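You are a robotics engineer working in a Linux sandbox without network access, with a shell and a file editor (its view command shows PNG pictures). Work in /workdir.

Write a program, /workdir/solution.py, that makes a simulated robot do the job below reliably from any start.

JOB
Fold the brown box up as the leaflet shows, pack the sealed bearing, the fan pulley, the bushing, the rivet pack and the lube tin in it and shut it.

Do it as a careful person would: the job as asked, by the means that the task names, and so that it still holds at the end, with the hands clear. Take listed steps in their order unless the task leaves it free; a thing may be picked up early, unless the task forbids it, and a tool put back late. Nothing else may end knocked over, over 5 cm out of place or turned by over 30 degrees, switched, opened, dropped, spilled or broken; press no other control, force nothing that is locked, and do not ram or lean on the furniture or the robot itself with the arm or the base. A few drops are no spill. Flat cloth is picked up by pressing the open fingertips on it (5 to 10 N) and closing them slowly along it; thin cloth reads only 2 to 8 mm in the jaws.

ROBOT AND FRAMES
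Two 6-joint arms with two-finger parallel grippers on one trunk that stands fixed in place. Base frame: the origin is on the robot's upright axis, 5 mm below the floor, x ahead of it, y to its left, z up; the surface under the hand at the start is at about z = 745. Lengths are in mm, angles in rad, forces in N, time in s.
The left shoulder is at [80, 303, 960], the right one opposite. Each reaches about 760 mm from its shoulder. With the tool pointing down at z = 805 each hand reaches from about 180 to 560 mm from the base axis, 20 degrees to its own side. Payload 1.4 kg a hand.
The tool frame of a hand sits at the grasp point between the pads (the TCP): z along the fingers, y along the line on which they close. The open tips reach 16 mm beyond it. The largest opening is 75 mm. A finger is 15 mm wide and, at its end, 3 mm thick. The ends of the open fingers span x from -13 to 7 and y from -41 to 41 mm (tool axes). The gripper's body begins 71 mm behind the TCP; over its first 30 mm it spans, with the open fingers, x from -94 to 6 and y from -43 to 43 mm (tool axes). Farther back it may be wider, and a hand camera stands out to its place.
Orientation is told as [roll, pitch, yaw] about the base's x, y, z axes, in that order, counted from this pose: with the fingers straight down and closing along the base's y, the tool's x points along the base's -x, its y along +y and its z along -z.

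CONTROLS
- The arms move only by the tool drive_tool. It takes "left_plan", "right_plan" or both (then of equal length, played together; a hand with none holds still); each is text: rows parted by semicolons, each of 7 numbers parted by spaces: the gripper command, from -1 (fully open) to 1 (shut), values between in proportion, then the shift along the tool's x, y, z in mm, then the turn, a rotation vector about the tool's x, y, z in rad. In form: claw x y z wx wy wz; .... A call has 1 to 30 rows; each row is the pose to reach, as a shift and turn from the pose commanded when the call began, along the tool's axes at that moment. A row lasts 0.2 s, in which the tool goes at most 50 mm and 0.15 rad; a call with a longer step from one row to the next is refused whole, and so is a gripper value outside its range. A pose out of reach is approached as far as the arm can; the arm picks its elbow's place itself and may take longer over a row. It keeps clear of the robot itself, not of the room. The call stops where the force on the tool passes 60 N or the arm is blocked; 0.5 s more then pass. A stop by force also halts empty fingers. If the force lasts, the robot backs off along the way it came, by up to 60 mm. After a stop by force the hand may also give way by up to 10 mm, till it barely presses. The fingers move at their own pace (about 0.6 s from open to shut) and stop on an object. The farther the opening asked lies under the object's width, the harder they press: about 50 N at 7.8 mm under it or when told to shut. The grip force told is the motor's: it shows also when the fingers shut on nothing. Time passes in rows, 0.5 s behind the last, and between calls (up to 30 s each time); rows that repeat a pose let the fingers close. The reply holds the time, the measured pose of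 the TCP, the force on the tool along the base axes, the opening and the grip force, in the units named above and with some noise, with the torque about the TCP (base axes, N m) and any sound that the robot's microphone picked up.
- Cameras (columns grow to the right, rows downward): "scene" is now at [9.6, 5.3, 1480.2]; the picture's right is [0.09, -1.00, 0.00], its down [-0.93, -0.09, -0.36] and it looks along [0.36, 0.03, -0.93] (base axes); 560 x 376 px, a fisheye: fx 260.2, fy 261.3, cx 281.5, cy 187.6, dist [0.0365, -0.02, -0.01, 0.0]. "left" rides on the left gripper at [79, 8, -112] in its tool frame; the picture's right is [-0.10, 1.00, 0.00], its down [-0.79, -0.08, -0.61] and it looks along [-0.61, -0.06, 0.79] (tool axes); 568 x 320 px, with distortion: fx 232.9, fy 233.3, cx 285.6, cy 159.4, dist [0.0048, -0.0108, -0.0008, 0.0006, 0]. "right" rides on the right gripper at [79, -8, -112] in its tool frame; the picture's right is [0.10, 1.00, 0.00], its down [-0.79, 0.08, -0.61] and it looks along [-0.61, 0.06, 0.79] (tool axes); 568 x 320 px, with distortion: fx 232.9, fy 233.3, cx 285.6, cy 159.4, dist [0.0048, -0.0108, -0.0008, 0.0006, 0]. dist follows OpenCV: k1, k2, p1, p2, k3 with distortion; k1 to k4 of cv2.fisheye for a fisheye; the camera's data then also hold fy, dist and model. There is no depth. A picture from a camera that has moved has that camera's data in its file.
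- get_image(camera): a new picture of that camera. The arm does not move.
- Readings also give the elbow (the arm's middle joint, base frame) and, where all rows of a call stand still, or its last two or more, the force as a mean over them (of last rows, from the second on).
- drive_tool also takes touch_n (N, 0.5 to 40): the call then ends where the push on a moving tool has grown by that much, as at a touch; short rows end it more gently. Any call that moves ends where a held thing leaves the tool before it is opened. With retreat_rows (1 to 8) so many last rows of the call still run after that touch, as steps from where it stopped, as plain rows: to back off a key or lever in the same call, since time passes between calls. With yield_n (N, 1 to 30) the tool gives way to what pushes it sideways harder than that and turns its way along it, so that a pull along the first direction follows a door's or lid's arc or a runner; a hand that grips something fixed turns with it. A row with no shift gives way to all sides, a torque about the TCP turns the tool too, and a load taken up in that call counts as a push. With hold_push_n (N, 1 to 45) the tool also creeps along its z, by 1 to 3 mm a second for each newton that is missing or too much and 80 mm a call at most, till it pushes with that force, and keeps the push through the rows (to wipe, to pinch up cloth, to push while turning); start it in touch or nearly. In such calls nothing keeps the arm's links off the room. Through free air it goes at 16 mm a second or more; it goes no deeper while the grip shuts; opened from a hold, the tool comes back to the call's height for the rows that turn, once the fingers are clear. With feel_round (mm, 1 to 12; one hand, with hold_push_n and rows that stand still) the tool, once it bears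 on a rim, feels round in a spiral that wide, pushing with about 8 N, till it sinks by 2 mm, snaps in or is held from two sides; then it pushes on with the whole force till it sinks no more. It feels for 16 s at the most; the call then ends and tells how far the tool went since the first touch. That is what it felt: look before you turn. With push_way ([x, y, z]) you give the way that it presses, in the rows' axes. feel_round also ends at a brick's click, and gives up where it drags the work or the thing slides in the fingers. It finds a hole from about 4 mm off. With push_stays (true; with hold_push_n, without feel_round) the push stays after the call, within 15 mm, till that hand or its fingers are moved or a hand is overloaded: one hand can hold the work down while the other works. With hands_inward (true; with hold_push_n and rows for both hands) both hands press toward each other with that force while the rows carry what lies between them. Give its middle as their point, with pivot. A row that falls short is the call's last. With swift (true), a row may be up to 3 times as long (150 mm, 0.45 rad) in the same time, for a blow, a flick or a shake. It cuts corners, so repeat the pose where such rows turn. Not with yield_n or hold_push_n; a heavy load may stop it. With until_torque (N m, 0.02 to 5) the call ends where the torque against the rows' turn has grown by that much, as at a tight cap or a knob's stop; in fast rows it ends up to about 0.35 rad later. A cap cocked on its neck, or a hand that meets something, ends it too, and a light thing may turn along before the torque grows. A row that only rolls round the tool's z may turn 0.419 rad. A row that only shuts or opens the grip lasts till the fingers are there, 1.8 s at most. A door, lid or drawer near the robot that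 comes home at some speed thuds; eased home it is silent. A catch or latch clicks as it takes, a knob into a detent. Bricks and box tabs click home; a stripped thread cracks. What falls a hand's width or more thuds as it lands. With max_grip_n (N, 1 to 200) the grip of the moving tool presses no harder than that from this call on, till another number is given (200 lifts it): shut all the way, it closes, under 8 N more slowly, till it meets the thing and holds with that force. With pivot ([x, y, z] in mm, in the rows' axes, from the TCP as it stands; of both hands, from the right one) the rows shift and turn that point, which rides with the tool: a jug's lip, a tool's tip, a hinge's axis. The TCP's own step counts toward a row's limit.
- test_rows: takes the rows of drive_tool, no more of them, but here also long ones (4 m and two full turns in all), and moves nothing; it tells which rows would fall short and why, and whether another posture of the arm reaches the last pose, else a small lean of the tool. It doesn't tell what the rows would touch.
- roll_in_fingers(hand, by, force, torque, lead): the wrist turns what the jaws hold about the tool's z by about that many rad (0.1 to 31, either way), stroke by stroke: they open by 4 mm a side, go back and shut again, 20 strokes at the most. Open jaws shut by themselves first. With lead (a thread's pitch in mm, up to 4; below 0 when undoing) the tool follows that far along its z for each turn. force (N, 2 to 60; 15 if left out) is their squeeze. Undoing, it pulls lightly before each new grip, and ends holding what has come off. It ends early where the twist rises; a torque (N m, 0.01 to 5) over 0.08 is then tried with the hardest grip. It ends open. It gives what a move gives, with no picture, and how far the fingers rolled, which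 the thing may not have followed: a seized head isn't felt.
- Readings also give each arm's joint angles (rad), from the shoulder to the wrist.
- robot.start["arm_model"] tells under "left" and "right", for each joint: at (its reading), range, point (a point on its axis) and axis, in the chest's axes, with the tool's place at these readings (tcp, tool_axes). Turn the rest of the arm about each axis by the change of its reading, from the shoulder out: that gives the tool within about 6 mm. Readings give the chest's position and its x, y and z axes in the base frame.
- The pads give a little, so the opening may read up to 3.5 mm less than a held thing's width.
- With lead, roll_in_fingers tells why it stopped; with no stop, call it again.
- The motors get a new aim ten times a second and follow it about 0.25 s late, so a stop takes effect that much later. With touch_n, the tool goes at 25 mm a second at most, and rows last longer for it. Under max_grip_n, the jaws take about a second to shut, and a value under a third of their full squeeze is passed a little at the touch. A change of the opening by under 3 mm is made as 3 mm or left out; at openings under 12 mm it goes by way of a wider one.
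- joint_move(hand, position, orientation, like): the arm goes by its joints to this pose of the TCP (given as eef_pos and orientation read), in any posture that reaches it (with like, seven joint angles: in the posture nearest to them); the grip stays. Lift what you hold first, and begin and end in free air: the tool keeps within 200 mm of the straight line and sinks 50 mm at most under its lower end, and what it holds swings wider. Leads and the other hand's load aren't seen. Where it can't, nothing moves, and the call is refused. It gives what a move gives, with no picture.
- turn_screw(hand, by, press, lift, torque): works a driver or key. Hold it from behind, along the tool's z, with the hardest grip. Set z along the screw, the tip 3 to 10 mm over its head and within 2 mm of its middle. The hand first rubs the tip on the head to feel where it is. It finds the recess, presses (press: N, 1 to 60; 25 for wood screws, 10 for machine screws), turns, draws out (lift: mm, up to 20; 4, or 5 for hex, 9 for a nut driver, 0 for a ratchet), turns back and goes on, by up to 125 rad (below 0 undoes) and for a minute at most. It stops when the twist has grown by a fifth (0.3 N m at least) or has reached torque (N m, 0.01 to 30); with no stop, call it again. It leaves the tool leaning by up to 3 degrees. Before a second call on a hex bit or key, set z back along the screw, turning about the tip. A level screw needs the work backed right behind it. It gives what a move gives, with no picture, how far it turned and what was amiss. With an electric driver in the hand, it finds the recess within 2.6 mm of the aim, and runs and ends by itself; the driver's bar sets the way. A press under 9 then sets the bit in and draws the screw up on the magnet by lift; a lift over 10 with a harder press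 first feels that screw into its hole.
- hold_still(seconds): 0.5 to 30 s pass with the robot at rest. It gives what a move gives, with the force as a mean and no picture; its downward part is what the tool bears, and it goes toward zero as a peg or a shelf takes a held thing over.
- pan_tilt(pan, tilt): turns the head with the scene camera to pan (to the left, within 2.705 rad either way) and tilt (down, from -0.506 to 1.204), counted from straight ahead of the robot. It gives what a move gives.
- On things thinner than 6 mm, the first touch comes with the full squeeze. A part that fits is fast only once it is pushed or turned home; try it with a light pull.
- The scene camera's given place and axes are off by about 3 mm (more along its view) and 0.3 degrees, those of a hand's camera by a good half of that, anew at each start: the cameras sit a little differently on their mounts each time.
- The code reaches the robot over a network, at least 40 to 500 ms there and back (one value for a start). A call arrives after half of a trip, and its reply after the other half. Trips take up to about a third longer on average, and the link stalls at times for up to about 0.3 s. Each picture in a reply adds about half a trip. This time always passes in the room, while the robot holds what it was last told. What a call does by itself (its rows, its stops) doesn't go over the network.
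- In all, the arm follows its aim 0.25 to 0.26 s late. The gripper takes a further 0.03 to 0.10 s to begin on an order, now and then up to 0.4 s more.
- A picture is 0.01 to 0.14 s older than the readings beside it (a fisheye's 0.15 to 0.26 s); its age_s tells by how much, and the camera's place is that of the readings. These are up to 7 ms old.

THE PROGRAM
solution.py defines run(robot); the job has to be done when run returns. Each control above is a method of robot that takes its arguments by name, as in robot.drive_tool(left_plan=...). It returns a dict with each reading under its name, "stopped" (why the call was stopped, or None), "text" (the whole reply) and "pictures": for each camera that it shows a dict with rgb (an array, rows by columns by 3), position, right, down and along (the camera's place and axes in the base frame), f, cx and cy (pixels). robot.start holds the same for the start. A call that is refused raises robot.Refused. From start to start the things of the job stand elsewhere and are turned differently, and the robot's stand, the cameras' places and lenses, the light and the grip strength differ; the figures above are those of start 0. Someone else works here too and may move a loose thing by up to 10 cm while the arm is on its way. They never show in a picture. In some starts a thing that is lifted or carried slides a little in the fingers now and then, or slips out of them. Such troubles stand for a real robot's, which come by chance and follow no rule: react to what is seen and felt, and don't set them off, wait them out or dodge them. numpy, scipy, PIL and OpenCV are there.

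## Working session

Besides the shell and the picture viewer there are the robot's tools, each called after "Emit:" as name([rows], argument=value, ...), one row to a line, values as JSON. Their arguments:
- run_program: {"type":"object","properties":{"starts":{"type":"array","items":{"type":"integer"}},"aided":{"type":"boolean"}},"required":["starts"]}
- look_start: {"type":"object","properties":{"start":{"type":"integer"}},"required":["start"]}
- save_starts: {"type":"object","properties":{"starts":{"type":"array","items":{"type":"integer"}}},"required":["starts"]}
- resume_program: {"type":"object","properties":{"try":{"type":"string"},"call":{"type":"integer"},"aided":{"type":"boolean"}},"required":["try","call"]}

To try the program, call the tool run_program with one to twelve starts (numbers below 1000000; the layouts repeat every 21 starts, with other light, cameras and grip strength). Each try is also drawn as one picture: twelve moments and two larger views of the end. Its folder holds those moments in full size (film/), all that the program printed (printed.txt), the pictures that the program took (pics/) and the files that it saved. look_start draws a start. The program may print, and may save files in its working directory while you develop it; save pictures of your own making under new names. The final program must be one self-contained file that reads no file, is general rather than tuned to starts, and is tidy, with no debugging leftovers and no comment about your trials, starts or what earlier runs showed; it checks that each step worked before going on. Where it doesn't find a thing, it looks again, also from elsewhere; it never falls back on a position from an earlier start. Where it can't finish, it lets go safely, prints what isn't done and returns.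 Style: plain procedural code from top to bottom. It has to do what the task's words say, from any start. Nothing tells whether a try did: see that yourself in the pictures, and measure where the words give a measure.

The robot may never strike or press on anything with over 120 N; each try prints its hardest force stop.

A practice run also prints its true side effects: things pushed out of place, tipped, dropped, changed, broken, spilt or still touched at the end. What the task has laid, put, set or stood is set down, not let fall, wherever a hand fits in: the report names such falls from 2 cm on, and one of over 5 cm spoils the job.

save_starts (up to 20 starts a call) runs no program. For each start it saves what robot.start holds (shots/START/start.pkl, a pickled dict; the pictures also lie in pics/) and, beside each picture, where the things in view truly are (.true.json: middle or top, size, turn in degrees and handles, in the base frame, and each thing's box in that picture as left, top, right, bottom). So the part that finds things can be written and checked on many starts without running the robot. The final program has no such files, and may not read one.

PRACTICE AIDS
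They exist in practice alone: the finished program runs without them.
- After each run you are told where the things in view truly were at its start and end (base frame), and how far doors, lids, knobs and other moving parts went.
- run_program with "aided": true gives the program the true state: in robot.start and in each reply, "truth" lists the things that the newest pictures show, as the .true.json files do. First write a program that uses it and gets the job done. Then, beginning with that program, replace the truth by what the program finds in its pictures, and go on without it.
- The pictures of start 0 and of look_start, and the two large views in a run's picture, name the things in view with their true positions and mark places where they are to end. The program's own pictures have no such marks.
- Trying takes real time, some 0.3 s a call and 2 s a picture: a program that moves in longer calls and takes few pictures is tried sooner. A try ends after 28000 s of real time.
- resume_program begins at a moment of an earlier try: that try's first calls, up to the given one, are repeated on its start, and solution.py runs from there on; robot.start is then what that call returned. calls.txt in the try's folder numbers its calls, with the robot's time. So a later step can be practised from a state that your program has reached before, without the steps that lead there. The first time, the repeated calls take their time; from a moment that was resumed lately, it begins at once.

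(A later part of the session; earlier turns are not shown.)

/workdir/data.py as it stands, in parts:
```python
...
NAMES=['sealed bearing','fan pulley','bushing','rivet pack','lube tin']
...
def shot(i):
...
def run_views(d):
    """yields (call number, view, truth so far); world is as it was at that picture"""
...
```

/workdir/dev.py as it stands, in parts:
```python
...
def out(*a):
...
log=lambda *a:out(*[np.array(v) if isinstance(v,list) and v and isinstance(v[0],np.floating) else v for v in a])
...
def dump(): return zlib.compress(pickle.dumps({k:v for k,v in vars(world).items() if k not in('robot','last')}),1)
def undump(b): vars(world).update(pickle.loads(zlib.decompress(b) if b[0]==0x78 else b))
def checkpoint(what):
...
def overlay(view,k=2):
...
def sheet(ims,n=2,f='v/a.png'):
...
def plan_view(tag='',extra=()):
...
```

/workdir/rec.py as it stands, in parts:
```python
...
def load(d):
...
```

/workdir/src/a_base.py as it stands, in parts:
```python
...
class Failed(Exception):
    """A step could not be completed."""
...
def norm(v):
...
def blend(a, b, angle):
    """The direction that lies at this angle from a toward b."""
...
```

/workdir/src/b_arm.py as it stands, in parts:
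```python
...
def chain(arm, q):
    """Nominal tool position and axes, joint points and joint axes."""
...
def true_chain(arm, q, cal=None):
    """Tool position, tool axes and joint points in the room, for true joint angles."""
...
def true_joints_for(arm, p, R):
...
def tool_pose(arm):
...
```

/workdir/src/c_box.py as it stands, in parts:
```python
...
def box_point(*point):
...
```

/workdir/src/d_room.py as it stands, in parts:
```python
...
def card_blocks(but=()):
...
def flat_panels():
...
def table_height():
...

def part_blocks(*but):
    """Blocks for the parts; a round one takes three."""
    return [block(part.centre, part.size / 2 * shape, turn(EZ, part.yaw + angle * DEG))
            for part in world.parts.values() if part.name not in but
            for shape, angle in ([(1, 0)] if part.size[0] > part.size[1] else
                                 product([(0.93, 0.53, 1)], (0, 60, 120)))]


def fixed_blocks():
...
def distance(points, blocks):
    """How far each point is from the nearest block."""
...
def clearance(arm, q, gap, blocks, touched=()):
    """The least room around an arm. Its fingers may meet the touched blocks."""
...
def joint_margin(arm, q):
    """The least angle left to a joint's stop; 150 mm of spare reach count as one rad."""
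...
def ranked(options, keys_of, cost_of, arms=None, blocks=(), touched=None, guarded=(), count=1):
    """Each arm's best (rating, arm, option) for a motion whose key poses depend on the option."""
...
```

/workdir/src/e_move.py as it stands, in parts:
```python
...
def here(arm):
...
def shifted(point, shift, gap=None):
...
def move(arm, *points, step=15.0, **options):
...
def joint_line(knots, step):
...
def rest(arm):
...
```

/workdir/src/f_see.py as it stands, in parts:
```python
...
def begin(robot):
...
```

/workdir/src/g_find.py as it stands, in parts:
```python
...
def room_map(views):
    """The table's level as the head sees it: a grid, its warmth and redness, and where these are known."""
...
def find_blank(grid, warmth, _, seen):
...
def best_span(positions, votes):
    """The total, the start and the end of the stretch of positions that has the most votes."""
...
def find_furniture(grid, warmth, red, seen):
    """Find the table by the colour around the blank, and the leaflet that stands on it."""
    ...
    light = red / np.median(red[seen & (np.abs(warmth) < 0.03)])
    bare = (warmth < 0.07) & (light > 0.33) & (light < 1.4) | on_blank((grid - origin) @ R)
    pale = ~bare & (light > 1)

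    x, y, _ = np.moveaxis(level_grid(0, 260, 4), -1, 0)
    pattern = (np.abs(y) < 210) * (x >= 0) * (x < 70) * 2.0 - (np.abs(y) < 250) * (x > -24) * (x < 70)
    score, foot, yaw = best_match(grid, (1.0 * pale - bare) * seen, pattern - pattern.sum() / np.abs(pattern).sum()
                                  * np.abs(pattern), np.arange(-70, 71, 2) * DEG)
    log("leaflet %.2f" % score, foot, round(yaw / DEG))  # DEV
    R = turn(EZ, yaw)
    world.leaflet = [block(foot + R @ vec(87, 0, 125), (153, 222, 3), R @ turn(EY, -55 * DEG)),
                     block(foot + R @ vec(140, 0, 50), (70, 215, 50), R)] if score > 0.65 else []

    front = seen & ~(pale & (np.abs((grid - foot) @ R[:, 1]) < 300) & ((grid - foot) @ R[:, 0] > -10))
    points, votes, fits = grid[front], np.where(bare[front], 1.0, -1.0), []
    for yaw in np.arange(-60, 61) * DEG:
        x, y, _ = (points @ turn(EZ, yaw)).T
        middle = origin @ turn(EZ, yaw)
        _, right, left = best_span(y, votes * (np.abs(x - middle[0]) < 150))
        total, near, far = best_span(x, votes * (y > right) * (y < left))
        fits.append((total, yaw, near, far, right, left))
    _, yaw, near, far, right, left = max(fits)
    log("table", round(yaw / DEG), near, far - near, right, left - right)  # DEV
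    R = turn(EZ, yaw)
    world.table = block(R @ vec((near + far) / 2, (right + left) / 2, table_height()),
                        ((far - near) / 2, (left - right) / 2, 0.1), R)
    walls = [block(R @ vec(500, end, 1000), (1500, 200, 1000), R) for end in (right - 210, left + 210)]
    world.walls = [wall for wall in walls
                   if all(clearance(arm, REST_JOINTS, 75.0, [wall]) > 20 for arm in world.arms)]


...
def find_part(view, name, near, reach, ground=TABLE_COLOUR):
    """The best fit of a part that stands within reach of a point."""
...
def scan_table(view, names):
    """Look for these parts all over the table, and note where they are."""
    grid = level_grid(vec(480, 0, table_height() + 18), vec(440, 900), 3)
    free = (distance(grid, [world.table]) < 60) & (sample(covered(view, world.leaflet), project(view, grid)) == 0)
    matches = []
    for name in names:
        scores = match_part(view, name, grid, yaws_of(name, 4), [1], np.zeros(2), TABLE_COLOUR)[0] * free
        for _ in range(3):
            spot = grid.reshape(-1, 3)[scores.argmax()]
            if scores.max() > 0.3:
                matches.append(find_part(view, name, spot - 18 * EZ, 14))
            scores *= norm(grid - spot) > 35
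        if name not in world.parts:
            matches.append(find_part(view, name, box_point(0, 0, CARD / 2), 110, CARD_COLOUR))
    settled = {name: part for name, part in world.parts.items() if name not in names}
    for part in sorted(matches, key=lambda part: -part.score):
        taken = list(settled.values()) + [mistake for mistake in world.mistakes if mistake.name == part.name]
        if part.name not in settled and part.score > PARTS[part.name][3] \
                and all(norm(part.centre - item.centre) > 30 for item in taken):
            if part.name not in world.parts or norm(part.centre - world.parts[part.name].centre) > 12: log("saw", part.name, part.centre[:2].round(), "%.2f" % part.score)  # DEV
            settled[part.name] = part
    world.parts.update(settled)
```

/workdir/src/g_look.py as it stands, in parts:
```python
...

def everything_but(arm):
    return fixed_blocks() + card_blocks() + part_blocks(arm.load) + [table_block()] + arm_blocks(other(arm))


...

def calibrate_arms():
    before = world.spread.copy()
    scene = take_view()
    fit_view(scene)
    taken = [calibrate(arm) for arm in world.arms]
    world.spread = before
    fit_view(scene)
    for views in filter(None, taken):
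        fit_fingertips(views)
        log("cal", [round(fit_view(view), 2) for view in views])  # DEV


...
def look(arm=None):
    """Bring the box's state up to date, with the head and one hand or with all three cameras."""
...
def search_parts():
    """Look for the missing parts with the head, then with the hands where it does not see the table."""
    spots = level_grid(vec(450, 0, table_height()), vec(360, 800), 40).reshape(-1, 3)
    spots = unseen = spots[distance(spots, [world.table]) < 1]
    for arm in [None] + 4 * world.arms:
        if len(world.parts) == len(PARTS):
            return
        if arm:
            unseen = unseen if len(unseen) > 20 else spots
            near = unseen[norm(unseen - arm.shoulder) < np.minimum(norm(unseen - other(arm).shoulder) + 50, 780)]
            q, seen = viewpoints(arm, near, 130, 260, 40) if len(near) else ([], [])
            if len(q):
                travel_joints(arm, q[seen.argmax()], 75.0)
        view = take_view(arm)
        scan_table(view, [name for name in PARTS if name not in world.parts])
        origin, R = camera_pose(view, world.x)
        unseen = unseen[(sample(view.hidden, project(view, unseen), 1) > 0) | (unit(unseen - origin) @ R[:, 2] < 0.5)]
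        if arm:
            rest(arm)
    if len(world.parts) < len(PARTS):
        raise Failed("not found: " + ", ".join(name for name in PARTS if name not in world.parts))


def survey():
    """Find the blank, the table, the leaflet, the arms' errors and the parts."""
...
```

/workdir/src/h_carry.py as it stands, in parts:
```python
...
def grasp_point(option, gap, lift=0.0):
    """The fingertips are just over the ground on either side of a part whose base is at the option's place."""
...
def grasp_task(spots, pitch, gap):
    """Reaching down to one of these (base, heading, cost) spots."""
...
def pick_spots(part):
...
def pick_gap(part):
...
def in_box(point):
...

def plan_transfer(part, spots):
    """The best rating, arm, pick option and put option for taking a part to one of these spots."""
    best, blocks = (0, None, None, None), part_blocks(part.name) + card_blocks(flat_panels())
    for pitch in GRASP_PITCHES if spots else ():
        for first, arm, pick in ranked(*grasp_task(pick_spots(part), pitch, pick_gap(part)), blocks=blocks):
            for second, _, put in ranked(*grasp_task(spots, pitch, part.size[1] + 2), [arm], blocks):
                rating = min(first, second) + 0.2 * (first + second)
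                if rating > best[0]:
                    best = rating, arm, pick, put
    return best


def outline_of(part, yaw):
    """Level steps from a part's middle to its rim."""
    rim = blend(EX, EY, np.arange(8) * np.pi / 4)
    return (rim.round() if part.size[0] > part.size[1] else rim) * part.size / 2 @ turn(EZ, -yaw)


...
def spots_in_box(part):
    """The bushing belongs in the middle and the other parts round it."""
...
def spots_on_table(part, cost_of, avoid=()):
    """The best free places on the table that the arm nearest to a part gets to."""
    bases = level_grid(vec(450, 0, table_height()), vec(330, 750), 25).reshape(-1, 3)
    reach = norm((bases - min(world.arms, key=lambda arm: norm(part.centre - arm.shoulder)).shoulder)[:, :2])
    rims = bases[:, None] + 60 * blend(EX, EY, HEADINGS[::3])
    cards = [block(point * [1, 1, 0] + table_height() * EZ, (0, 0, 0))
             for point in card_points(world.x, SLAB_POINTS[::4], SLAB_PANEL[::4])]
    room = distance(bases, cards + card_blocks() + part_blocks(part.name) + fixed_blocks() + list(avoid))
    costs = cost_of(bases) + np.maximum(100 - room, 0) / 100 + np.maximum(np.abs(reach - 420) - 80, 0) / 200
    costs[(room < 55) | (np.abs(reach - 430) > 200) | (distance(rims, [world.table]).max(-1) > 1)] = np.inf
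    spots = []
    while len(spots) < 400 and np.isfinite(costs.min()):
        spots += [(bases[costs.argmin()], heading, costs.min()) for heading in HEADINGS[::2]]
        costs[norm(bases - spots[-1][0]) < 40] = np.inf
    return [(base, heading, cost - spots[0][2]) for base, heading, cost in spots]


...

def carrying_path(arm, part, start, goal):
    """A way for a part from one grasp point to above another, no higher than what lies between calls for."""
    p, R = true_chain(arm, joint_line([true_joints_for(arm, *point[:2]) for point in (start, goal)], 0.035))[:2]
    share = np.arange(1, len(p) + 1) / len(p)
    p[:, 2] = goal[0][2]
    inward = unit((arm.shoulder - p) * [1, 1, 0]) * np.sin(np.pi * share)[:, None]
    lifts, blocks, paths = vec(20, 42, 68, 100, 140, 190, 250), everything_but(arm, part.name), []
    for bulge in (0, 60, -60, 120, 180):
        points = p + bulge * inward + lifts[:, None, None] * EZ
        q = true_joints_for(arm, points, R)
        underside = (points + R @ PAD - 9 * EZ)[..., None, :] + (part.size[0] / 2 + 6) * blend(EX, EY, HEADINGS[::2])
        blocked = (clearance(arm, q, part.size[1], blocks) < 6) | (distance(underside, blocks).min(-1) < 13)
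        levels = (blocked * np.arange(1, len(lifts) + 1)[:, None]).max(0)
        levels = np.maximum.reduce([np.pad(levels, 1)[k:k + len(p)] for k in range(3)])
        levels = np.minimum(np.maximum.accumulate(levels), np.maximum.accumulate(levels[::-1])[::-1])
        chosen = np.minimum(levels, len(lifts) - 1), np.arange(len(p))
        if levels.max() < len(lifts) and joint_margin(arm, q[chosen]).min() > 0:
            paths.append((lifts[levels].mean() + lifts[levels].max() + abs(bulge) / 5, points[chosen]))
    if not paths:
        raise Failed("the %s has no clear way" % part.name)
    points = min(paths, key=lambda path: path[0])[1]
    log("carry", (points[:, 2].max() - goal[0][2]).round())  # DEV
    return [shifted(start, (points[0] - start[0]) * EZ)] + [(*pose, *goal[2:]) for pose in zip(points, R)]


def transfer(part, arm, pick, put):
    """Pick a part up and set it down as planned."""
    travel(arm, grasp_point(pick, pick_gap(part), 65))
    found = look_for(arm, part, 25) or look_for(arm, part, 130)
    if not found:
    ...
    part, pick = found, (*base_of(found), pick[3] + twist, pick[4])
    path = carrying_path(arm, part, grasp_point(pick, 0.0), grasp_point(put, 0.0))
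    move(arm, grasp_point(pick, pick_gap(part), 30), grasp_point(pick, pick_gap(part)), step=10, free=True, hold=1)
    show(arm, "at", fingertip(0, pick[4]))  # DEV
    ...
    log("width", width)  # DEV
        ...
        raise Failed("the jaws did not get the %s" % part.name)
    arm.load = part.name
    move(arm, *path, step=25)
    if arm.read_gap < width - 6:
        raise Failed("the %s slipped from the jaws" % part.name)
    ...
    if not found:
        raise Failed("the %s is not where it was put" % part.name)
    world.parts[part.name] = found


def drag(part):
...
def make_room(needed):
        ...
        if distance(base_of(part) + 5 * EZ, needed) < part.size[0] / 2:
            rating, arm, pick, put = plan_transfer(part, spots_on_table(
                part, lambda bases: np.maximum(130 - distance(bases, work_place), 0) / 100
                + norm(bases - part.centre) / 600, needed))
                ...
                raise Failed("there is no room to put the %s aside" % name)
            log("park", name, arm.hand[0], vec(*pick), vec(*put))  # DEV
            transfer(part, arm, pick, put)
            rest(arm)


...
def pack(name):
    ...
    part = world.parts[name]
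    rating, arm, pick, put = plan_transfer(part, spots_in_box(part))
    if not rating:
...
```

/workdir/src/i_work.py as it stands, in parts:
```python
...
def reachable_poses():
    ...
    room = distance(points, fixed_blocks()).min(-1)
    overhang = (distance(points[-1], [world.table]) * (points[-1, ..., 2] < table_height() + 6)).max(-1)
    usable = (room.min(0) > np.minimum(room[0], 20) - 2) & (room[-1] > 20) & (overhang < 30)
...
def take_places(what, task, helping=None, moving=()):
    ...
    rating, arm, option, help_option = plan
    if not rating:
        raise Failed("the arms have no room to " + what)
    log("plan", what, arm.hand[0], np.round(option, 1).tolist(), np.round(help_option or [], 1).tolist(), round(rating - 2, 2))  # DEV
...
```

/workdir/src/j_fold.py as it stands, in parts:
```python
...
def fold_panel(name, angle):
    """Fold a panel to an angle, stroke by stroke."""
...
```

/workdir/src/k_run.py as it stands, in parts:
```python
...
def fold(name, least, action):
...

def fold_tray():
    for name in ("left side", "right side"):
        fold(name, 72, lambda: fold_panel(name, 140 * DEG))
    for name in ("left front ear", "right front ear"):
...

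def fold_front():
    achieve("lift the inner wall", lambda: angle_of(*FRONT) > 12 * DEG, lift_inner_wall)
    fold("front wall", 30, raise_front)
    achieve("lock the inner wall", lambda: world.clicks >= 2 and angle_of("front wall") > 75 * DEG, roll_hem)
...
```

Emit:
run_program(starts=[40], aided=true)

```text
start 40: the program ran to its end; ended at 117 s after 57 calls; force stops 0; side effects: none; picture: runs/047_start40/film.png
truly, at the start (base frame, mm): brown box middle [439.0, -212.0, 748.0], turned -27.0 degrees; sealed bearing middle [542.0, -434.0, 754.0], turned -27.0 degrees; brown box inside top [440.0, -211.0, 750.0], turned -27.0 degrees; fan pulley middle [381.0, -564.0, 758.0], turned 79.0 degrees; bushing middle [521.0, -621.0, 755.0], turned -33.0 degrees; rivet pack middle [758.0, 159.0, 757.0], turned -114.0 degrees; lube tin middle [445.0, 171.0, 757.0], turned -123.0 degrees; brown box left front ear middle [274.0, -259.0, 748.0], turned to -0.0 degrees (shut 90.0, open 0.0); brown box left back ear middle [380.0, -52.0, 748.0], turned to 0.0 degrees (shut 90.0, open 0.0); brown box wall top middle [374.0, -339.0, 748.0], turned to -0.0 degrees (shut 90.0, open 0.0); brown box inner wall middle [361.0, -363.0, 748.0], turned to 0.0 degrees (shut 90.0, open 0.0); brown box front wall middle [386.0, -315.0, 748.0], turned to -0.0 degrees (shut 90.0, open 0.0); brown box left side middle [327.0, -155.0, 748.0], turned to 0.0 degrees (shut 90.0, open 0.0); brown box left lid wing middle [441.0, 45.0, 748.0], turned to 0.0 degrees (shut 90.0, open 0.0); brown box back wall middle [492.0, -109.0, 748.0], turned to -0.0 degrees (shut 90.0, open 0.0); brown box right front ear middle [497.0, -374.0, 748.0], turned to -0.0 degrees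 (shut 90.0, open 0.0)
truly, at the end (base frame, mm): brown box middle [439.0, -212.0, 748.0], turned -27.0 degrees; sealed bearing middle [542.0, -434.0, 754.0], turned -27.0 degrees; brown box inside top [440.0, -211.0, 750.0], turned -27.0 degrees; fan pulley middle [381.0, -564.0, 758.0], turned 79.0 degrees; rivet pack middle [758.0, 159.0, 757.0], turned -114.0 degrees; lube tin middle [445.0, 171.0, 757.0], turned -123.0 degrees; brown box left front ear middle [274.0, -259.0, 748.0], turned to -0.0 degrees (shut 90.0, open 0.0); brown box inner wall middle [361.0, -363.0, 748.0], turned to 0.0 degrees (shut 90.0, open 0.0); brown box wall top middle [374.0, -339.0, 748.0], turned to -0.0 degrees (shut 90.0, open 0.0); brown box front wall middle [386.0, -315.0, 748.0], turned to -0.0 degrees (shut 90.0, open 0.0); brown box left side middle [327.0, -155.0, 748.0], turned to 0.0 degrees (shut 90.0, open 0.0); brown box right front ear middle [497.0, -374.0, 748.0], turned to -0.0 degrees (shut 90.0, open 0.0); brown box left back ear middle [380.0, -52.0, 748.0], turned to 0.0 degrees (shut 90.0, open 0.0); brown box left lid wing middle [441.0, 45.0, 748.0], turned to 0.0 degrees (shut 90.0, open 0.0); brown box right side middle [551.0, -270.0, 748.0], turned to 0.0 degrees (shut 90.0, open 0.0); brown box back wall middle [492.0, -109.0, 748.0], turned to -0.0 degrees (shut 90.0, open 0.0)
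truly, parts that move: brown box left front ear turns from 90 (shut) to 0 (open) degrees: -0 at the start, -0 to -0 on the way, -0 at the end; brown box left back ear turns from 90 (shut) to 0 (open) degrees: 0 at the start, 0 to 0 on the way, 0 at the end; brown box wall top turns from 90 (shut) to 0 (open) degrees: -0 at the start, -0 to -0 on the way, -0 at the end; brown box inner wall turns from 90 (shut) to 0 (open) degrees: 0 at the start, 0 to 0 on the way, 0 at the end; brown box front wall turns from 90 (shut) to 0 (open) degrees: -0 at the start, -0 to -0 on the way, -0 at the end; brown box left side turns from 90 (shut) to 0 (open) degrees: 0 at the start, 0 to 0 on the way, 0 at the end; brown box left lid wing turns from 90 (shut) to 0 (open) degrees: 0 at the start, 0 to 0 on the way, 0 at the end; brown box back wall turns from 90 (shut) to 0 (open) degrees: -0 at the start, -0 to -0 on the way, -0 at the end
EXC Failed('not found: fan pulley, bushing') ['run:4', 'survey:213', 'search_parts:188']
```

```bash
cd /workdir && cat runs/047*/log.txt; python - <<'E'
from data import *
V=[]
for n,v,T in run_views('runs/047_start40'):
    V.append(v)
    if len(V)==2: break
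g,w,r,s=room_map(V)
find_blank(g,w,r,s); find_furniture(g,w,r,s)
light=r/np.median(r[s&(abs(w)<.03)])
m=np.dstack([(w<.07)*s*255,np.clip(light*120,0,255),np.clip(128+w*400,0,255)*s]).astype(np.uint8)[::-1,::-1]
sheet([V[0].picture['rgb'][...,::-1],V[1].picture['rgb'][...,::-1],m,plan_view()],2)
E
```

```text
blank 0.58
leaflet 0.86 [710. -240. 744.] -12
table -13 288 728 -696 1248
cal [0.8 0.9 0.9 0.9 0.9 0.9 0.8 0.7]
cal [0.8 0.9 1. 0.9 0.9 1. 0.9 0.6]
saw rivet pack [766. 156.] 0.88
saw sealed bearing [552. -434.] 0.78
saw lube tin [454. 166.] 0.77
EXC Failed('not found: fan pulley,bushing') ['run:4','survey:213','search_parts:188']
blank 0.58
leaflet 0.86 [710. -240. 744.] -12
table -13 288 728 -696 1248
```

View /workdir/v/a.png

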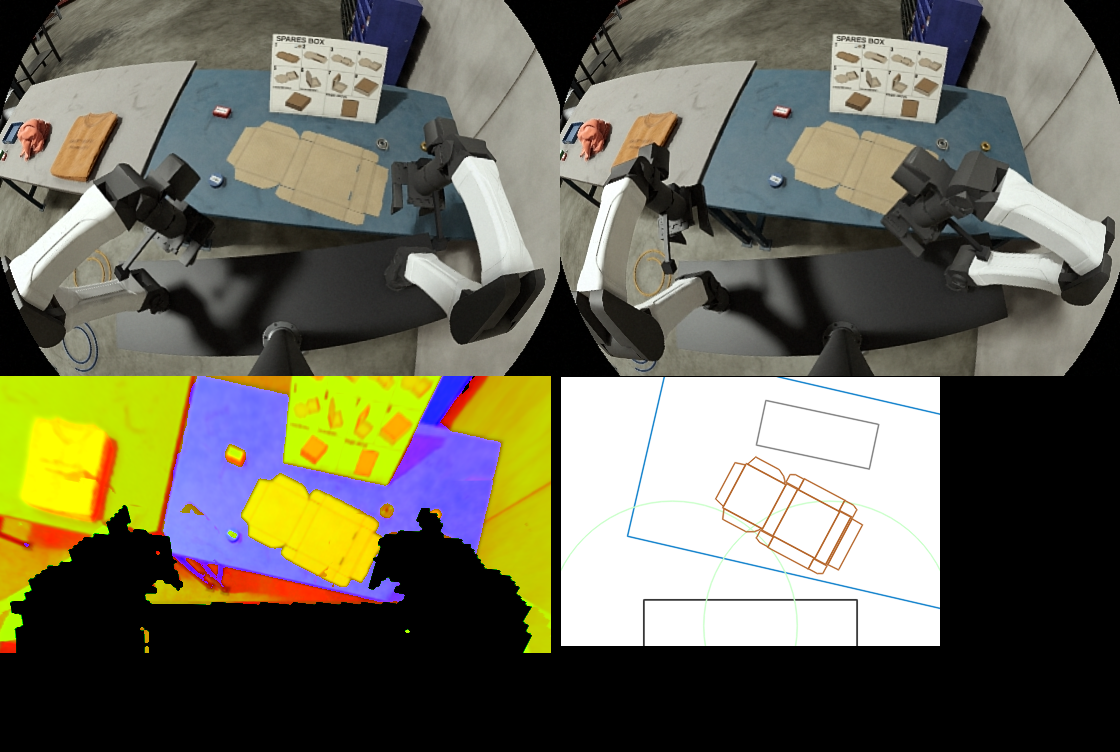

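```bash
cd /workdir && python - <<'E'
from data import *
ims=[]
for n,v,T in run_views('runs/047_start40'):
    if n>46:
        print(n,v.arm and v.arm.hand,[('%.2f'%find_part(v,k,vec(*T[k]['centre'])-8*EZ,25).score) for k in NAMES[:3]],len(world.walls))
        if v.arm and v.arm.side<0: ims.append(overlay(v,1))
print(world.x[BOX], world.walls[0][:3], world.walls[-1][:3])
sheet(ims,2)
E
```

```text
47 right ['0.00', '0.47', '-0.00'] 2
49 None ['0.78', '-0.00', '0.00'] 2
50 left ['0.00', '0.00', '0.00'] 2
51 right ['0.67', '0.18', '-0.00'] 2
52 left ['0.00', '0.00', '0.00'] 2
53 right ['0.67', '0.18', '0.00'] 2
54 left ['0.00', '0.00', '0.00'] 2
55 right ['0.67', '0.18', '0.00'] 2
56 left ['0.00', '0.00', '0.00'] 2
57 right ['0.67', '0.18', '0.00'] 2
[ 449.8 -214.7  748.2   -0.5] [ 283.4 -995.3 1000. ] [ 658.6  630.  1000. ]
```

```bash
cd /workdir && python - <<'E'
import re
def sub(f,*pairs):
    s=open(f).read()
    for a,b in zip(pairs[::2],pairs[1::2]):
        assert a in s,(f,a); s=s.replace(a,b)
    open(f,'w').write(s)
import inspect
open('ed.py','w').write('''def sub(f,*pairs):
    import glob
    f=f if '.' in f else glob.glob('/workdir/src/'+f+'*.py')[0]
    s=open(f).read()
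    for a,b in zip(pairs[::2],pairs[1::2]):
        assert a in s,(f,a); s=s.replace(a,b)
    open(f,'w').write(s)
def cut(f,a,b,new):
    """replace from a up to (not including) b"""
    import glob
    f=f if '.' in f else glob.glob('/workdir/src/'+f+'*.py')[0]
    s=open(f).read(); i=s.index(a); j=s.index(b,i+1) if b else len(s)
    open(f,'w').write(s[:i]+new+s[j:])
''')
from ed import *
sub('d_room','def part_blocks','''def off_table(points):
    return distance(points * [1, 1, 0] + world.table[2] * EZ, [world.table])


def part_blocks''')
sub('g_find','distance(grid, [world.table]) < 60','off_table(grid) < 40')
sub('g_look','distance(spots, [world.table]) < 1','off_table(spots) < 1','''    calibrate_arms()
    search_parts()''','''    calibrate_arms()
    find_furniture(*room_map(views))
    search_parts()''')
sub('h_carry','distance(rims, [world.table])','off_table(rims)')
sub('i_work','distance(points[-1], [world.table])','off_table(points[-1])')
sub('g_find','''    log("leaflet %.2f" % score, foot, round(yaw / DEG))  # DEV
''','','''log("table", round''','''log("leaflet %.2f" % score, foot[:2], "table", round''')
E
cat > exp.py <<'E'
import dev
from dev import *
def run(rb):
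    begin(rb); survey(); look(); checkpoint('surveyed')
    fold('left side', 72, lambda: fold_panel('left side', 140 * DEG)); checkpoint('end')
E
```

```text
(no output)
```

Emit:
run_program(starts=[34], aided=true)

```text
start 34: the program ran to its end; ended at 124 s after 63 calls; force stops 0; side effects: none; picture: runs/048_start34/film.png
truly, at the start (base frame, mm): brown box middle [424.0, 81.0, 747.0], turned 13.0 degrees; sealed bearing middle [429.0, -273.0, 754.0], turned 116.0 degrees; brown box inside top [424.0, 83.0, 749.0], turned 13.0 degrees; fan pulley middle [691.0, -50.0, 756.0], turned -35.0 degrees; bushing middle [345.0, -177.0, 755.0], turned 152.0 degrees; rivet pack middle [336.0, 585.0, 757.0], turned 56.0 degrees; lube tin middle [485.0, 499.0, 756.0], turned 153.0 degrees; brown box back wall middle [399.0, 194.0, 747.0], turned to -0.0 degrees (shut 90.0, open 0.0); brown box lid middle [374.0, 302.0, 747.0], turned to 0.0 degrees (shut 90.0, open 0.0); brown box left back ear middle [276.0, 166.0, 747.0], turned to 0.0 degrees (shut 90.0, open 0.0); brown box left lid wing middle [261.0, 279.0, 747.0], turned to 0.0 degrees (shut 90.0, open 0.0); brown box left front ear middle [328.0, -61.0, 747.0], turned to -0.0 degrees (shut 90.0, open 0.0); brown box left side middle [302.0, 53.0, 747.0], turned to 0.0 degrees (shut 90.0, open 0.0); brown box lid flap middle [351.0, 405.0, 747.0], turned to 0.0 degrees (shut 90.0, open 0.0); brown box right lid wing middle [486.0, 330.0, 747.0], turned to 0.0 degrees (shut 90.0, open 0.0); brown box right back ear middle [521.0, 221.0, 747.0], turned to 0.0 degrees (shut 90.0, open 0.0)
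truly, at the end (base frame, mm): brown box middle [424.0, 81.0, 747.0], turned 13.0 degrees; sealed bearing middle [429.0, -273.0, 754.0], turned 116.0 degrees; brown box inside top [424.0, 83.0, 749.0], turned 13.0 degrees; fan pulley middle [691.0, -50.0, 756.0], turned -35.0 degrees; bushing middle [345.0, -177.0, 755.0], turned 152.0 degrees; rivet pack middle [336.0, 585.0, 757.0], turned 56.0 degrees; lube tin middle [485.0, 499.0, 756.0], turned 153.0 degrees; brown box inner wall middle [462.0, -85.0, 747.0], turned to 0.0 degrees (shut 90.0, open 0.0); brown box left lid wing middle [261.0, 279.0, 747.0], turned to 0.0 degrees (shut 90.0, open 0.0); brown box wall top middle [456.0, -59.0, 747.0], turned to -0.0 degrees (shut 90.0, open 0.0); brown box left front ear middle [328.0, -61.0, 747.0], turned to -0.0 degrees (shut 90.0, open 0.0); brown box front wall middle [450.0, -32.0, 747.0], turned to -0.0 degrees (shut 90.0, open 0.0); brown box left back ear middle [276.0, 166.0, 747.0], turned to 0.0 degrees (shut 90.0, open 0.0); brown box lid middle [374.0, 302.0, 747.0], turned to 0.0 degrees (shut 90.0, open 0.0); brown box lid flap middle [351.0, 405.0, 747.0], turned to 0.0 degrees (shut 90.0, open 0.0); brown box back wall middle [399.0, 194.0, 747.0], turned to -0.0 degrees (shut 90.0, open 0.0)
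truly, parts that move: brown box back wall turns from 90 (shut) to 0 (open) degrees: -0 at the start, -0 to -0 on the way, -0 at the end; brown box lid turns from 90 (shut) to 0 (open) degrees: 0 at the start, 0 to 0 on the way, 0 at the end; brown box left back ear turns from 90 (shut) to 0 (open) degrees: 0 at the start, 0 to 0 on the way, 0 at the end; brown box left lid wing turns from 90 (shut) to 0 (open) degrees: 0 at the start, 0 to 0 on the way, 0 at the end; brown box left front ear turns from 90 (shut) to 0 (open) degrees: -0 at the start, -0 to -0 on the way, -0 at the end; brown box left side turns from 90 (shut) to 0 (open) degrees: 0 at the start, 0 to 0 on the way, 0 at the end; brown box lid flap turns from 90 (shut) to 0 (open) degrees: 0 at the start, 0 to 0 on the way, 0 at the end; brown box right lid wing turns from 90 (shut) to 0 (open) degrees: 0 at the start, 0 to 0 on the way, 0 at the end
EXC TypeError('everything_but() takes 1 positional argument but 2 were given') ['run:5', 'fold:37', 'achieve:26', '<lambda>:5', 'fold_panel:91', 'take_places:145', 'place_box:140', 'slide_box:105', 'make_room:218', 'transfer:147', 'carrying_path:116']
```

```bash
cd /workdir && cat runs/048*/log.txt
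```

```text
blank 0.52
leaflet 0.83 [614. 208.] table 14 240 728 -608 1080
CUT left hand out of reach,approached as far as the arm can ["row 1 (row 1: the arm would meet the robot's body; short by 11.0 mm and 0.017 rad)"]
cal [0.9 0.9 0.9 0.9 1. 0.9 0.9 0.8]
cal [0.9 0.9 0.9 0.8 0.9 0.7 1. 0.9]
leaflet 0.85 [606. 216.] table 14 240 720 -600 1072
saw bushing [348. -180.] 0.86
saw fan pulley [694. -50.] 0.81
saw sealed bearing [432. -273.] 0.79
saw lube tin [482. 496.] 0.69
saw rivet pack [336. 586.] 0.82
L61 0.89 @425,81,14 err1,0,1,1
## 61 surveyed t118
## 61 fold the left side t118
slide [435. -120. -3.]
park sealed bearing r [432. -273. 747. 0. 0.3] [425. -425. 747. 1.6 0.3]
see sealed bearing 0.76 [1.5 -1.5] 52.0 err [4. -2.]
EXC TypeError('everything_but() takes 1 positional argument but 2 were given') ['run:5','fold:37','achieve:26','<lambda>:5','fold_panel:91','take_places:145','place_box:140','slide_box:105','make_room:218','transfer:147','carrying_path:116']
```

```bash
cd /workdir && python - <<'E'
from ed import *
sub('g_look','''def everything_but(arm):
    return fixed_blocks() + card_blocks() + part_blocks(arm.load)''','''def everything_but(arm, *parts):
    return fixed_blocks() + card_blocks() + part_blocks(*parts)''')
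E
cat > mkworlds.py <<'E'
"""worlds/N.pkl: furniture from pictures, things from truth"""
from data import *
import dev
os.makedirs('worlds',exist_ok=True)
for d in sorted(glob.glob('runs/04[6-9]*')+glob.glob('runs/05*')):
    i=int(d.split('start')[1])%21
    if os.path.exists(f'worlds/{i}.pkl'): continue
    _,T0=shot(i); V=[]
    for n,v,T in run_views(d):
        V.append(v)
        if len(V)==2: break
    T={**T0,**T}; b=T['brown box']; world.x[BOX]=*b['centre'],b['yaw']*DEG
    print(i,end=' '); find_furniture(*room_map(V))
    world.parts={n:SimpleNamespace(name=n,centre=vec(*T[n]['centre'][:2],table_height()+PARTS[n][0][2]/2),size=PARTS[n][0],yaw=T[n]['yaw']*DEG) for n in NAMES}
    world.doubts,world.mistakes,world.packed,world.tray_ready={},[],set(),False
    vars(world).pop('open_view',0)
    open(f'worlds/{i}.pkl','wb').write(dump())
E
python mkworlds.py
cat > dry.py <<'E'
"""kinematic dry run of the whole job on a layout: catches coding and planning errors"""
import sys,time,traceback,pickle,numpy as np,copy
import dev
from dev import *
class Fake:
    n=0;t=0;note={}
    class Refused(Exception):pass
def send(arms,commands,**o):
    Fake.n+=1;Fake.t+=len(commands)*.2+.9
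    for k,a in enumerate(arms):
        a.command,a.gap=commands[-1,k,:6],commands[-1,k,6]; a.q=getattr(a,'_read',a.command); a.read_p=chain(a,a.q)[0]
        near=[p.size[1] for p in world.parts.values() if norm(p.centre-tool_pose(a)[0])<25 or p.name==a.load]
        a.read_gap=max([a.gap]+near)
    return len(commands)
pc=dev.plan_commands
def plan(arm,*a):
    p=pc(arm,*a); arm._read=p.read; return p
def nop(*a,**k): return [0]
rh=dev.roll_hem
def roll(): rh(); world.clicks=2
def setup(i):
    dev.plan_commands=plan; dev.send_rows=send
    for f in('call','show','look','take_view','scan_table','checkpoint'): setattr(dev,f,nop)
    dev.look_for=lambda a,p,r:copy.copy(p); dev.roll_hem=roll
    undump(open(f'worlds/{i}.pkl','rb').read()); world.robot=Fake(); world.last={}
    s=np.sign(np.cos(world.x[69])); world.front_arm=world.arms[int(s>0)]; world.work_pose=vec(435,-120*s,(90-93*s)*DEG)
    for a in world.arms: a.q=a.command=REST_JOINTS.copy(); a.aim=here(a)
if __name__=='__main__':
  verbose='-v' in sys.argv
  for i in [a for a in sys.argv[1:] if a[0]!='-']:
    setup(int(i)); o=[]; t0=time.time()
    def lg(*a):
        if verbose: out(*a)
        elif a[0]=='plan': o.append('%s%.1f'%(a[2],a[-1]))
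        elif a[0]=='slide': o.append('@%d,%d,%d'%tuple(a[1]))
        elif a[0] in('park','pack'): o.append(a[0]+':'+a[1][0]+a[2]+('' if a[0]=='park' or in_box(a[4][:3]) else '~'))
        elif a[0]=='carry' and a[1]>70: o.append('^%d'%a[1])
        elif a[0]=='choose' and 'draw' in a[1]: o.append('drag')
    dev.log=lg; dev.print=lambda *a:(o.append('!'+a[0]) if '!'+a[0] not in o else 0) if not verbose else print(*a)
    try:
        for f in (fold_tray,fold_front,fold_lid,pack_parts,shut_box): f(); o.append('|'); open(f'worlds/{i}_{f.__name__}.pkl','wb').write(dump())
    except Exception as e: o.append('EXC %r %s'%(e,[f'{f.name}:{f.lineno}' for f in traceback.extract_tb(e.__traceback__)[-3:]] if not isinstance(e,Failed) else ''))
    print(i,*o,'calls',Fake.n,'cpu %d'%(time.time()-t0),flush=True)
E
export OMP_NUM_THREADS=1; timeout 500 python dry.py 13
```

```text
0 leaflet 0.86 [710. -348.] table -12 264 728 -568 1128
1 leaflet 0.84 [662. -116.] table -2 208 720 -608 1128
2 leaflet 0.87 [666. 84.] table 7 264 720 -576 1128
3 leaflet 0.85 [722. 180.] table 3 256 720 -576 1104
4 leaflet 0.79 [650. -240.] table -15 296 728 -552 1088
5 leaflet 0.89 [730. 72.] table 13 280 712 -720 1208
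6 leaflet 0.76 [682. -4.] table 3 248 720 -592 1200
7 leaflet 0.81 [610. -196.] table -8 192 720 -536 1184
8 leaflet 0.79 [682. -52.] table -9 232 728 -520 1088
9 leaflet 0.87 [710. 192.] table 14 296 728 -600 1160
10 leaflet 0.76 [702. -476.] table -38 336 720 -296 904
19 leaflet 0.87 [706. -240.] table -13 288 720 -688 1240
13 leaflet 0.84 [610. 208.] table 14 240 728 -608 1080
13 @435,-120,-3 park:sr park:br r0.9 r0.2 r1.0 r1.0 r0.3 l0.7 @385,-80,6 l0.7 @410,-160,-3 r0.7 | r1.0 @435,-120,-3 r0.5 r0.6 | l0.9 @410,-80,-3 l0.7 l1.0 l0.5 l-0.1 | pack:br !pack the rivet pack: there is no room to draw the rivet pack nearer EXC Failed('could not pack the rivet pack')  calls 317 cpu 89
```

```bash
cd /workdir && python - <<'E'
from ed import *
sub('g_find','''        total, near, far = best_span(x, votes * (y > right) * (y < left))
''','''        _, near, far = best_span(x, votes * (y > right) * (y < left))
        total, right, left = best_span(y, votes * (x > near) * (x < far))
''')
E
rm -r worlds; python mkworlds.py; export OMP_NUM_THREADS=1; (timeout 550 python dry.py 13 0 1 2 > v/d1.txt & timeout 550 python dry.py 10 19 4 > v/d2.txt; wait); cat v/d1.txt v/d2.txt
```

```text
0 leaflet 0.86 [710. -348.] table -12 264 728 -696 1256
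1 leaflet 0.84 [662. -116.] table -2 208 720 -728 1248
2 leaflet 0.87 [666. 84.] table 7 264 720 -576 1248
3 leaflet 0.85 [722. 180.] table 3 256 720 -576 1248
4 leaflet 0.79 [650. -240.] table -15 296 728 -704 1240
5 leaflet 0.89 [730. 72.] table 13 280 712 -720 1240
6 leaflet 0.76 [682. -4.] table 2 240 720 -584 1256
7 leaflet 0.81 [610. -196.] table -8 192 720 -600 1248
8 leaflet 0.79 [682. -52.] table -9 232 728 -680 1248
9 leaflet 0.87 [710. 192.] table 14 296 728 -600 1240
10 leaflet 0.76 [702. -476.] table 52 -632 1240 -1056 720
19 leaflet 0.87 [706. -240.] table -13 288 720 -688 1240
13 leaflet 0.84 [610. 208.] table 14 240 728 -608 1248
13 @435,-120,-3 park:sr park:br r0.9 r0.2 r1.0 r1.0 r0.3 l0.7 @385,-80,6 l0.7 @410,-160,-3 r0.7 | r1.0 @435,-120,-3 r0.5 r0.6 | l0.9 @410,-80,-3 l0.7 l1.0 l0.5 l-0.1 | pack:br pack:rl ^250 pack:ll ^250 drag pack:fr pack:sr | | calls 379 cpu 98
0 @435,-120,-3 park:br park:rl r0.9 @410,-120,-3 r0.6 r1.0 r1.0 r0.4 l0.8 @435,-200,6 r0.6 r0.7 | @435,-120,-3 r1.0 r0.6 r0.6 | l0.9 @460,-120,6 l0.6 l1.0 @435,-120,-13 l0.7 @435,-120,-3 l-0.1 | pack:br pack:rl ^250 pack:ll ^250 pack:fr pack:sr | | calls 764 cpu 130
1 @410,160,192 park:rl park:ll l0.8 @435,120,183 l0.9 l1.0 l1.0 @435,200,173 park:rl l0.6 l0.7 l1.0 @435,120,183 r0.7 | l1.0 l0.6 l0.6 | @410,80,183 r0.7 r0.6 r1.0 r0.5 r-0.1 | pack:br ^250 pack:sr ^190 pack:ll pack:rl !pack the fan pulley: no arm has room to draw the fan pulley nearer EXC Failed('could not pack the fan pulley')  calls 1119 cpu 95
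2 @435,-120,-3 park:sr park:br r0.9 r0.1 r1.0 r1.0 r0.3 l0.7 @385,-80,6 l0.7 @410,-160,-3 r0.7 | r1.0 @435,-120,-3 r0.6 r0.6 | l0.9 @410,-80,-3 l0.7 l1.0 l0.5 l-0.1 | pack:br pack:rl ^250 pack:ll !pack the lube tin: the lube tin has no clear way pack:ll pack:ll pack:ll pack:ll pack:ll pack:ll pack:ll pack:ll EXC Failed('could not pack the lube tin')  calls 1481 cpu 97
10 r0.6 r0.5 r1.0 r1.0 @460,-400,6 r0.9 @460,-320,-13 r1.0 r0.3 r0.4 | r1.0 @485,-80,-43 !fold the front wall: there is no room to put the rivet pack aside @485,-80,-43 @485,-80,-43 @485,-80,-43 EXC Failed('could not fold the front wall')  calls 148 cpu 32
19 @435,-120,-3 park:ll r0.9 r0.1 r1.0 r1.0 r0.3 l0.7 @460,-200,6 r0.4 @410,-160,-13 r0.6 | r1.0 @435,-120,-3 r0.6 r0.6 | l0.9 @410,-80,-3 l0.7 l1.0 l0.5 l-0.1 | pack:br drag drag pack:rl !pack the rivet pack: the rivet pack has no clear way pack:rl pack:rl pack:rl pack:rl pack:rl pack:rl EXC Failed('could not pack the rivet pack')  calls 489 cpu 87
4 r0.9 @485,80,183 park:rl l0.8 @460,80,183 l0.7 l0.8 @435,80,173 r0.4 l0.2 @460,80,183 l0.7 r0.8 | l1.0 @435,40,183 l0.6 l0.6 | @435,120,173 r0.9 r0.5 r1.0 @435,80,183 r0.6 r-0.1 | pack:br ^250 pack:fr ^250 pack:sr ^250 drag pack:ll pack:rl | | calls 867 cpu 95/workdir/src/b_arm.py:64: RuntimeWarning: invalid value encountered in arccos
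  bend = np.arccos(np.minimum(cosine, 1)) - np.maximum(cosine - 1, 0)
```

```bash
cd /workdir && python - <<'E'
from ed import *
sub('g_find','fits.append((total, yaw','fits.append((total * (left - right > far - near), yaw')
sub('b_arm','np.arccos(np.minimum(cosine, 1))','np.arccos(np.clip(cosine, -1, 1))')
cut('h_carry','def carrying_path','def transfer','')
cut('h_carry','def plan_transfer','def outline_of','''def low_route(arm, part, corners):
    """A carried part's path by these points, no higher than it has to be, and the height of that."""
    knots = np.array([true_joints_for(arm, *point[:2]) for point in corners])
    blocks, lifts = everything_but(arm, part.name), vec(20, 42, 68, 100, 150, 200, 260)
    if joint_margin(arm, knots).min() < 0.04 or clearance(arm, knots[1:-1], part.size[1], BODY_BLOCKS).min(initial=9) < 6:
        return np.inf, None
    p, R = true_chain(arm, joint_line(knots, 0.05))[:2]
    points = p * [1, 1, 0] + (corners[-1][0][2] + lifts[:, None, None]) * EZ
    q = true_joints_for(arm, points, R)
    underside = (points + R @ PAD - 9 * EZ)[..., None, :] + (part.size[0] / 2 + 4) * blend(EX, EY, HEADINGS[::2])
    blocked = (clearance(arm, q, part.size[1], blocks) < 4) | (distance(underside, blocks).min(-1) < 13)
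    levels = (blocked * np.arange(1, len(lifts) + 1)[:, None]).max(0)
    levels = np.maximum.reduce([np.pad(levels, 1)[k:k + len(p)] for k in range(3)])
    levels = np.minimum(np.maximum.accumulate(levels), np.maximum.accumulate(levels[::-1])[::-1])
    if levels.max() == len(lifts) or joint_margin(arm, q[levels, range(len(p))]).min() < 0:
        return np.inf, None
    path = [(*pose, *corners[-1][2:]) for pose in zip(points[levels, range(len(p))], R)]
    return lifts[levels.max()], [shifted(corners[0], (path[0][0] - corners[0][0]) * EZ)] + path


def carrying_route(arm, part, pick, put):
    """The straight route, or one that passes between the raised lid and the robot if that is lower."""
    start, goal = grasp_point(pick, 0.0), grasp_point(put, 0.0)
    best, near_side = low_route(arm, part, [start, goal]), world.front_arm.side
    for lane, x, heading in product(([80], [160], [240, 70], [300, 50]), (175, 155, 195), HEADINGS[::2]):
        if best[0] <= 100 or not world.tray_ready:
            break
        corners = [grasp_point((*box_point(near_side * x, y, 40), heading, 0.0), 0.0) for y in lane]
        if all(clearance(arm, true_joints_for(arm, *point[:2]), part.size[1], card_blocks()) > 8 for point in corners):
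            best = min(best, low_route(arm, part, [start, *corners, goal]), key=lambda route: route[0])
    return best


def plan_transfer(part, spots):
    """The best arm, pick option and put option for taking a part to one of these spots, or None."""
    plans, blocks = [], part_blocks(part.name) + card_blocks(flat_panels())
    for pitch in GRASP_PITCHES if spots else ():
        for first, arm, pick in ranked(*grasp_task(pick_spots(part), pitch, pick_gap(part)), blocks=blocks):
            for second, _, put in ranked(*grasp_task(spots, pitch, part.size[1] + 2), [arm], blocks):
                plans.append((min(first, second) + 0.2 * (first + second), arm, pick, put))
    best, best_value = None, -np.inf
    for rating, arm, pick, put in sorted(plans, key=lambda plan: -plan[0]):
        if rating > best_value:
            height, path = carrying_route(arm, part, pick, put)
            if rating - max(height - 70, 0) / 200 > best_value:
                best, best_value = (arm, pick, put, path), rating - max(height - 70, 0) / 200
    best and log("carry", best[3] and max(p[0][2] for p in best[3]) - table_height(), round(best_value, 2))  # DEV
    return best


''')
sub('h_carry','def transfer(part, arm, pick, put):','def transfer(part, arm, pick, put, path):','''    path = carrying_path(arm, part, grasp_point(pick, 0.0), grasp_point(put, 0.0))
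''','','''    move(arm, *path, step=25)
''','''    move(arm, shifted(arm.aim, 18 * EZ), *path, step=30)
''','''            rating, arm, pick, put = plan_transfer(part, spots_on_table(
                part, lambda bases: np.max''','''            plan = plan_transfer(part, spots_on_table(
                part, lambda bases: np.max''','''            if not rating:
                raise Failed("there is no room to put''','''            if not plan:
                raise Failed("there is no room to put''','''            log("park", name, arm.hand[0], vec(*pick), vec(*put))  # DEV
            transfer(part, arm, pick, put)
            rest(arm)
''','''            log("park", name, plan[0].hand[0], vec(*plan[1]), vec(*plan[2]))  # DEV
            transfer(part, *plan)
''','''        raise Failed("the %s is not where it was put" % part.name)
    world.parts[part.name] = found
''','''        raise Failed("the %s is not where it was put" % part.name)
    world.parts[part.name] = found
    rest(arm)
''','''    arm.load = part.name
''','''    arm.load = world.parts.pop(part.name)
''')
cut('h_carry','    rating, arm, pick, put = plan_transfer(part, spots_in_box','    else:\n        drag','''    plan = plan_transfer(part, spots_in_box(part)) or plan_transfer(part, spots_on_table(
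        part, lambda bases: np.abs(norm((bases - world.front_arm.shoulder)[:, :2]) - 420) / 300))
    if plan:
        log("pack", name, plan[0].hand[0], vec(*plan[1]), vec(*plan[2]))  # DEV
        transfer(part, *plan)
''')
sub('dry.py','''<25 or p.name==a.load]''','''<25]+([a.load.size[1]] if a.load else [])''',"a[1]>70","a[1]>95","setup(int(i)); o=[]","setup(int(i)); Fake.n=0; o=[]",
"for f in (fold_tray,fold_front,fold_lid,pack_parts,shut_box): f()","""if '-p' in sys.argv: undump(open(f'worlds/{i}_fold_lid.pkl','rb').read())
        for f in (fold_tray,fold_front,fold_lid,pack_parts,shut_box)[3*('-p' in sys.argv):]: f()""")
sub('k_run','''def fold_tray():
''','''def fold_tray():
    world.work_pose[0] = 410
''','''def fold_front():
''','''def fold_front():
    world.work_pose[0] = 435
''')
E
rm worlds/10.pkl; python mkworlds.py; export OMP_NUM_THREADS=1; (timeout 550 python dry.py -p 13 0 1 2 > v/d1.txt & (timeout 550 python dry.py -p 19 4; python dry.py 10) > v/d2.txt; wait); cat v/d1.txt v/d2.txt
```

```text
10 leaflet 0.76 [702. -476.] table -38 336 720 -632 1240
13 pack:br ^222 pack:rl ^222 pack:ll drag pack:fr pack:sr | | calls 73 cpu 11
0 pack:br pack:rl pack:ll pack:fr pack:sr | | calls 67 cpu 10
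1 ^172 pack:br ^222 pack:sr pack:ll pack:rl !pack the fan pulley: no arm has room to draw the fan pulley nearer EXC Failed('could not pack the fan pulley')  calls 40 cpu 9
2 pack:br ^222 pack:rl ^222 pack:ll drag pack:fr pack:sr | | calls 72 cpu 6
19 pack:br drag drag drag ^222 pack:rl ^172 pack:ll pack:sr pack:fr | | calls 78 cpu 12
4 pack:br pack:fr pack:sr drag pack:ll pack:rl | | calls 72 cpu 9
10 r0.6 r0.5 r1.0 r1.0 @460,-400,6 r0.9 @435,-280,-23 !fold the left back ear: there is no room to put the rivet pack aside @435,-280,-23 @435,-280,-23 EXC Failed('could not fold the left back ear')  calls 104 cpu 20
```

```bash
cd /workdir && cat > t7.py <<'E'
import dry,dev,sys
from dry import *
setup(13); undump(open('worlds/13_fold_lid.pkl','rb').read()); world.tray_ready=True
print(world.x[POSE]*[1,1,57.3])
part=world.parts['rivet pack']; arm,pick,put,path=plan_transfer(part,spots_in_box(part)); print(vec(*pick),vec(*put),[true_joints_for(arm,*grasp_point(o,0)[:2]) for o in (pick,put)])
for x in (155,175,195):
  for y in (50,80,160,240):
    o=[]
    for h in HEADINGS[::2]:
        q=true_joints_for(arm,*grasp_point((*box_point(-x,y,40),h,0.),0)[:2])
        o.append('  -    ' if joint_margin(arm,q)<.04 else '%3d/%3d'%(clearance(arm,q,40.,card_blocks()),clearance(arm,q,40.,BODY_BLOCKS)))
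    print(x,y,*o)
E
python t7.py
```

```text
[410. -80.  -3.]
carry 222.9592524247713 3.22
[336.  585.  745.5   2.5   0.4] [ 370.6 -106.   748.5    1.     0.4] [array([-0.8,  0.5,  2.1,  0.1,  1.7,  0.2]), array([0.9, 0.9, 1.4, 0.4, 1.7, 0.4])]
155 50  25/ 32  24/ 20  27/ -3  23/ -7   5/ -3  13/ 20   -       -       -       -      30/-14   6/  0
155 80  25/ 34  24/ 21  15/ -2   1/ -7  -5/ -2  -8/ 21   -       -       -       -       6/-12  -7/  1
155 160   7/ 38  -7/ 25  -8/  0 -18/ -6 -10/  0  -8/ 25   -       -       -       -     -26/ -8   6/  5
155 240  -7/ 42 -19/ 28 -32/  1 -16/ -4   3/  1  17/ 28  21/ 42   -       -       -      15/ -4   4/  9
175 50  44/ 12  40/  4  41/ -8  22/ -8  24/ -8  16/  4   -       -       -      60/-27  28/-34  21/-20
175 80  44/ 14  40/  5  26/ -8  -2/ -8  13/ -8   0/  5   -       -       -      42/-26   3/-32  12/-18
175 160  27/ 18   1/  8 -14/ -8 -12/ -8 -14/ -8  -3/  8   -       -       -       -     -25/-28  20/-14
175 240   5/ 22 -11/ 11 -32/ -7 -17/ -8   2/ -7  17/ 11   -       -       -       -      36/-24  23/-10
195 50  63/ -7  55/ -6  53/ -8  30/ -8  42/ -8   -       -       -       -      67/-46  33/-49  38/-40
195 80  62/ -5  55/ -5  35/ -8  14/ -8  25/ -8  19/ -5   -       -       -      42/-44  10/-49  32/-38
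195 160  47/ -1  17/ -4   0/ -8   7/ -8   0/ -8  11/ -4   -       -       -       -      -6/-48  37/-34
195 240  24/  2   3/ -1 -16/ -8 -14/ -8   5/ -8  24/ -1   -       -       -       -      53/-44  44/-30
```

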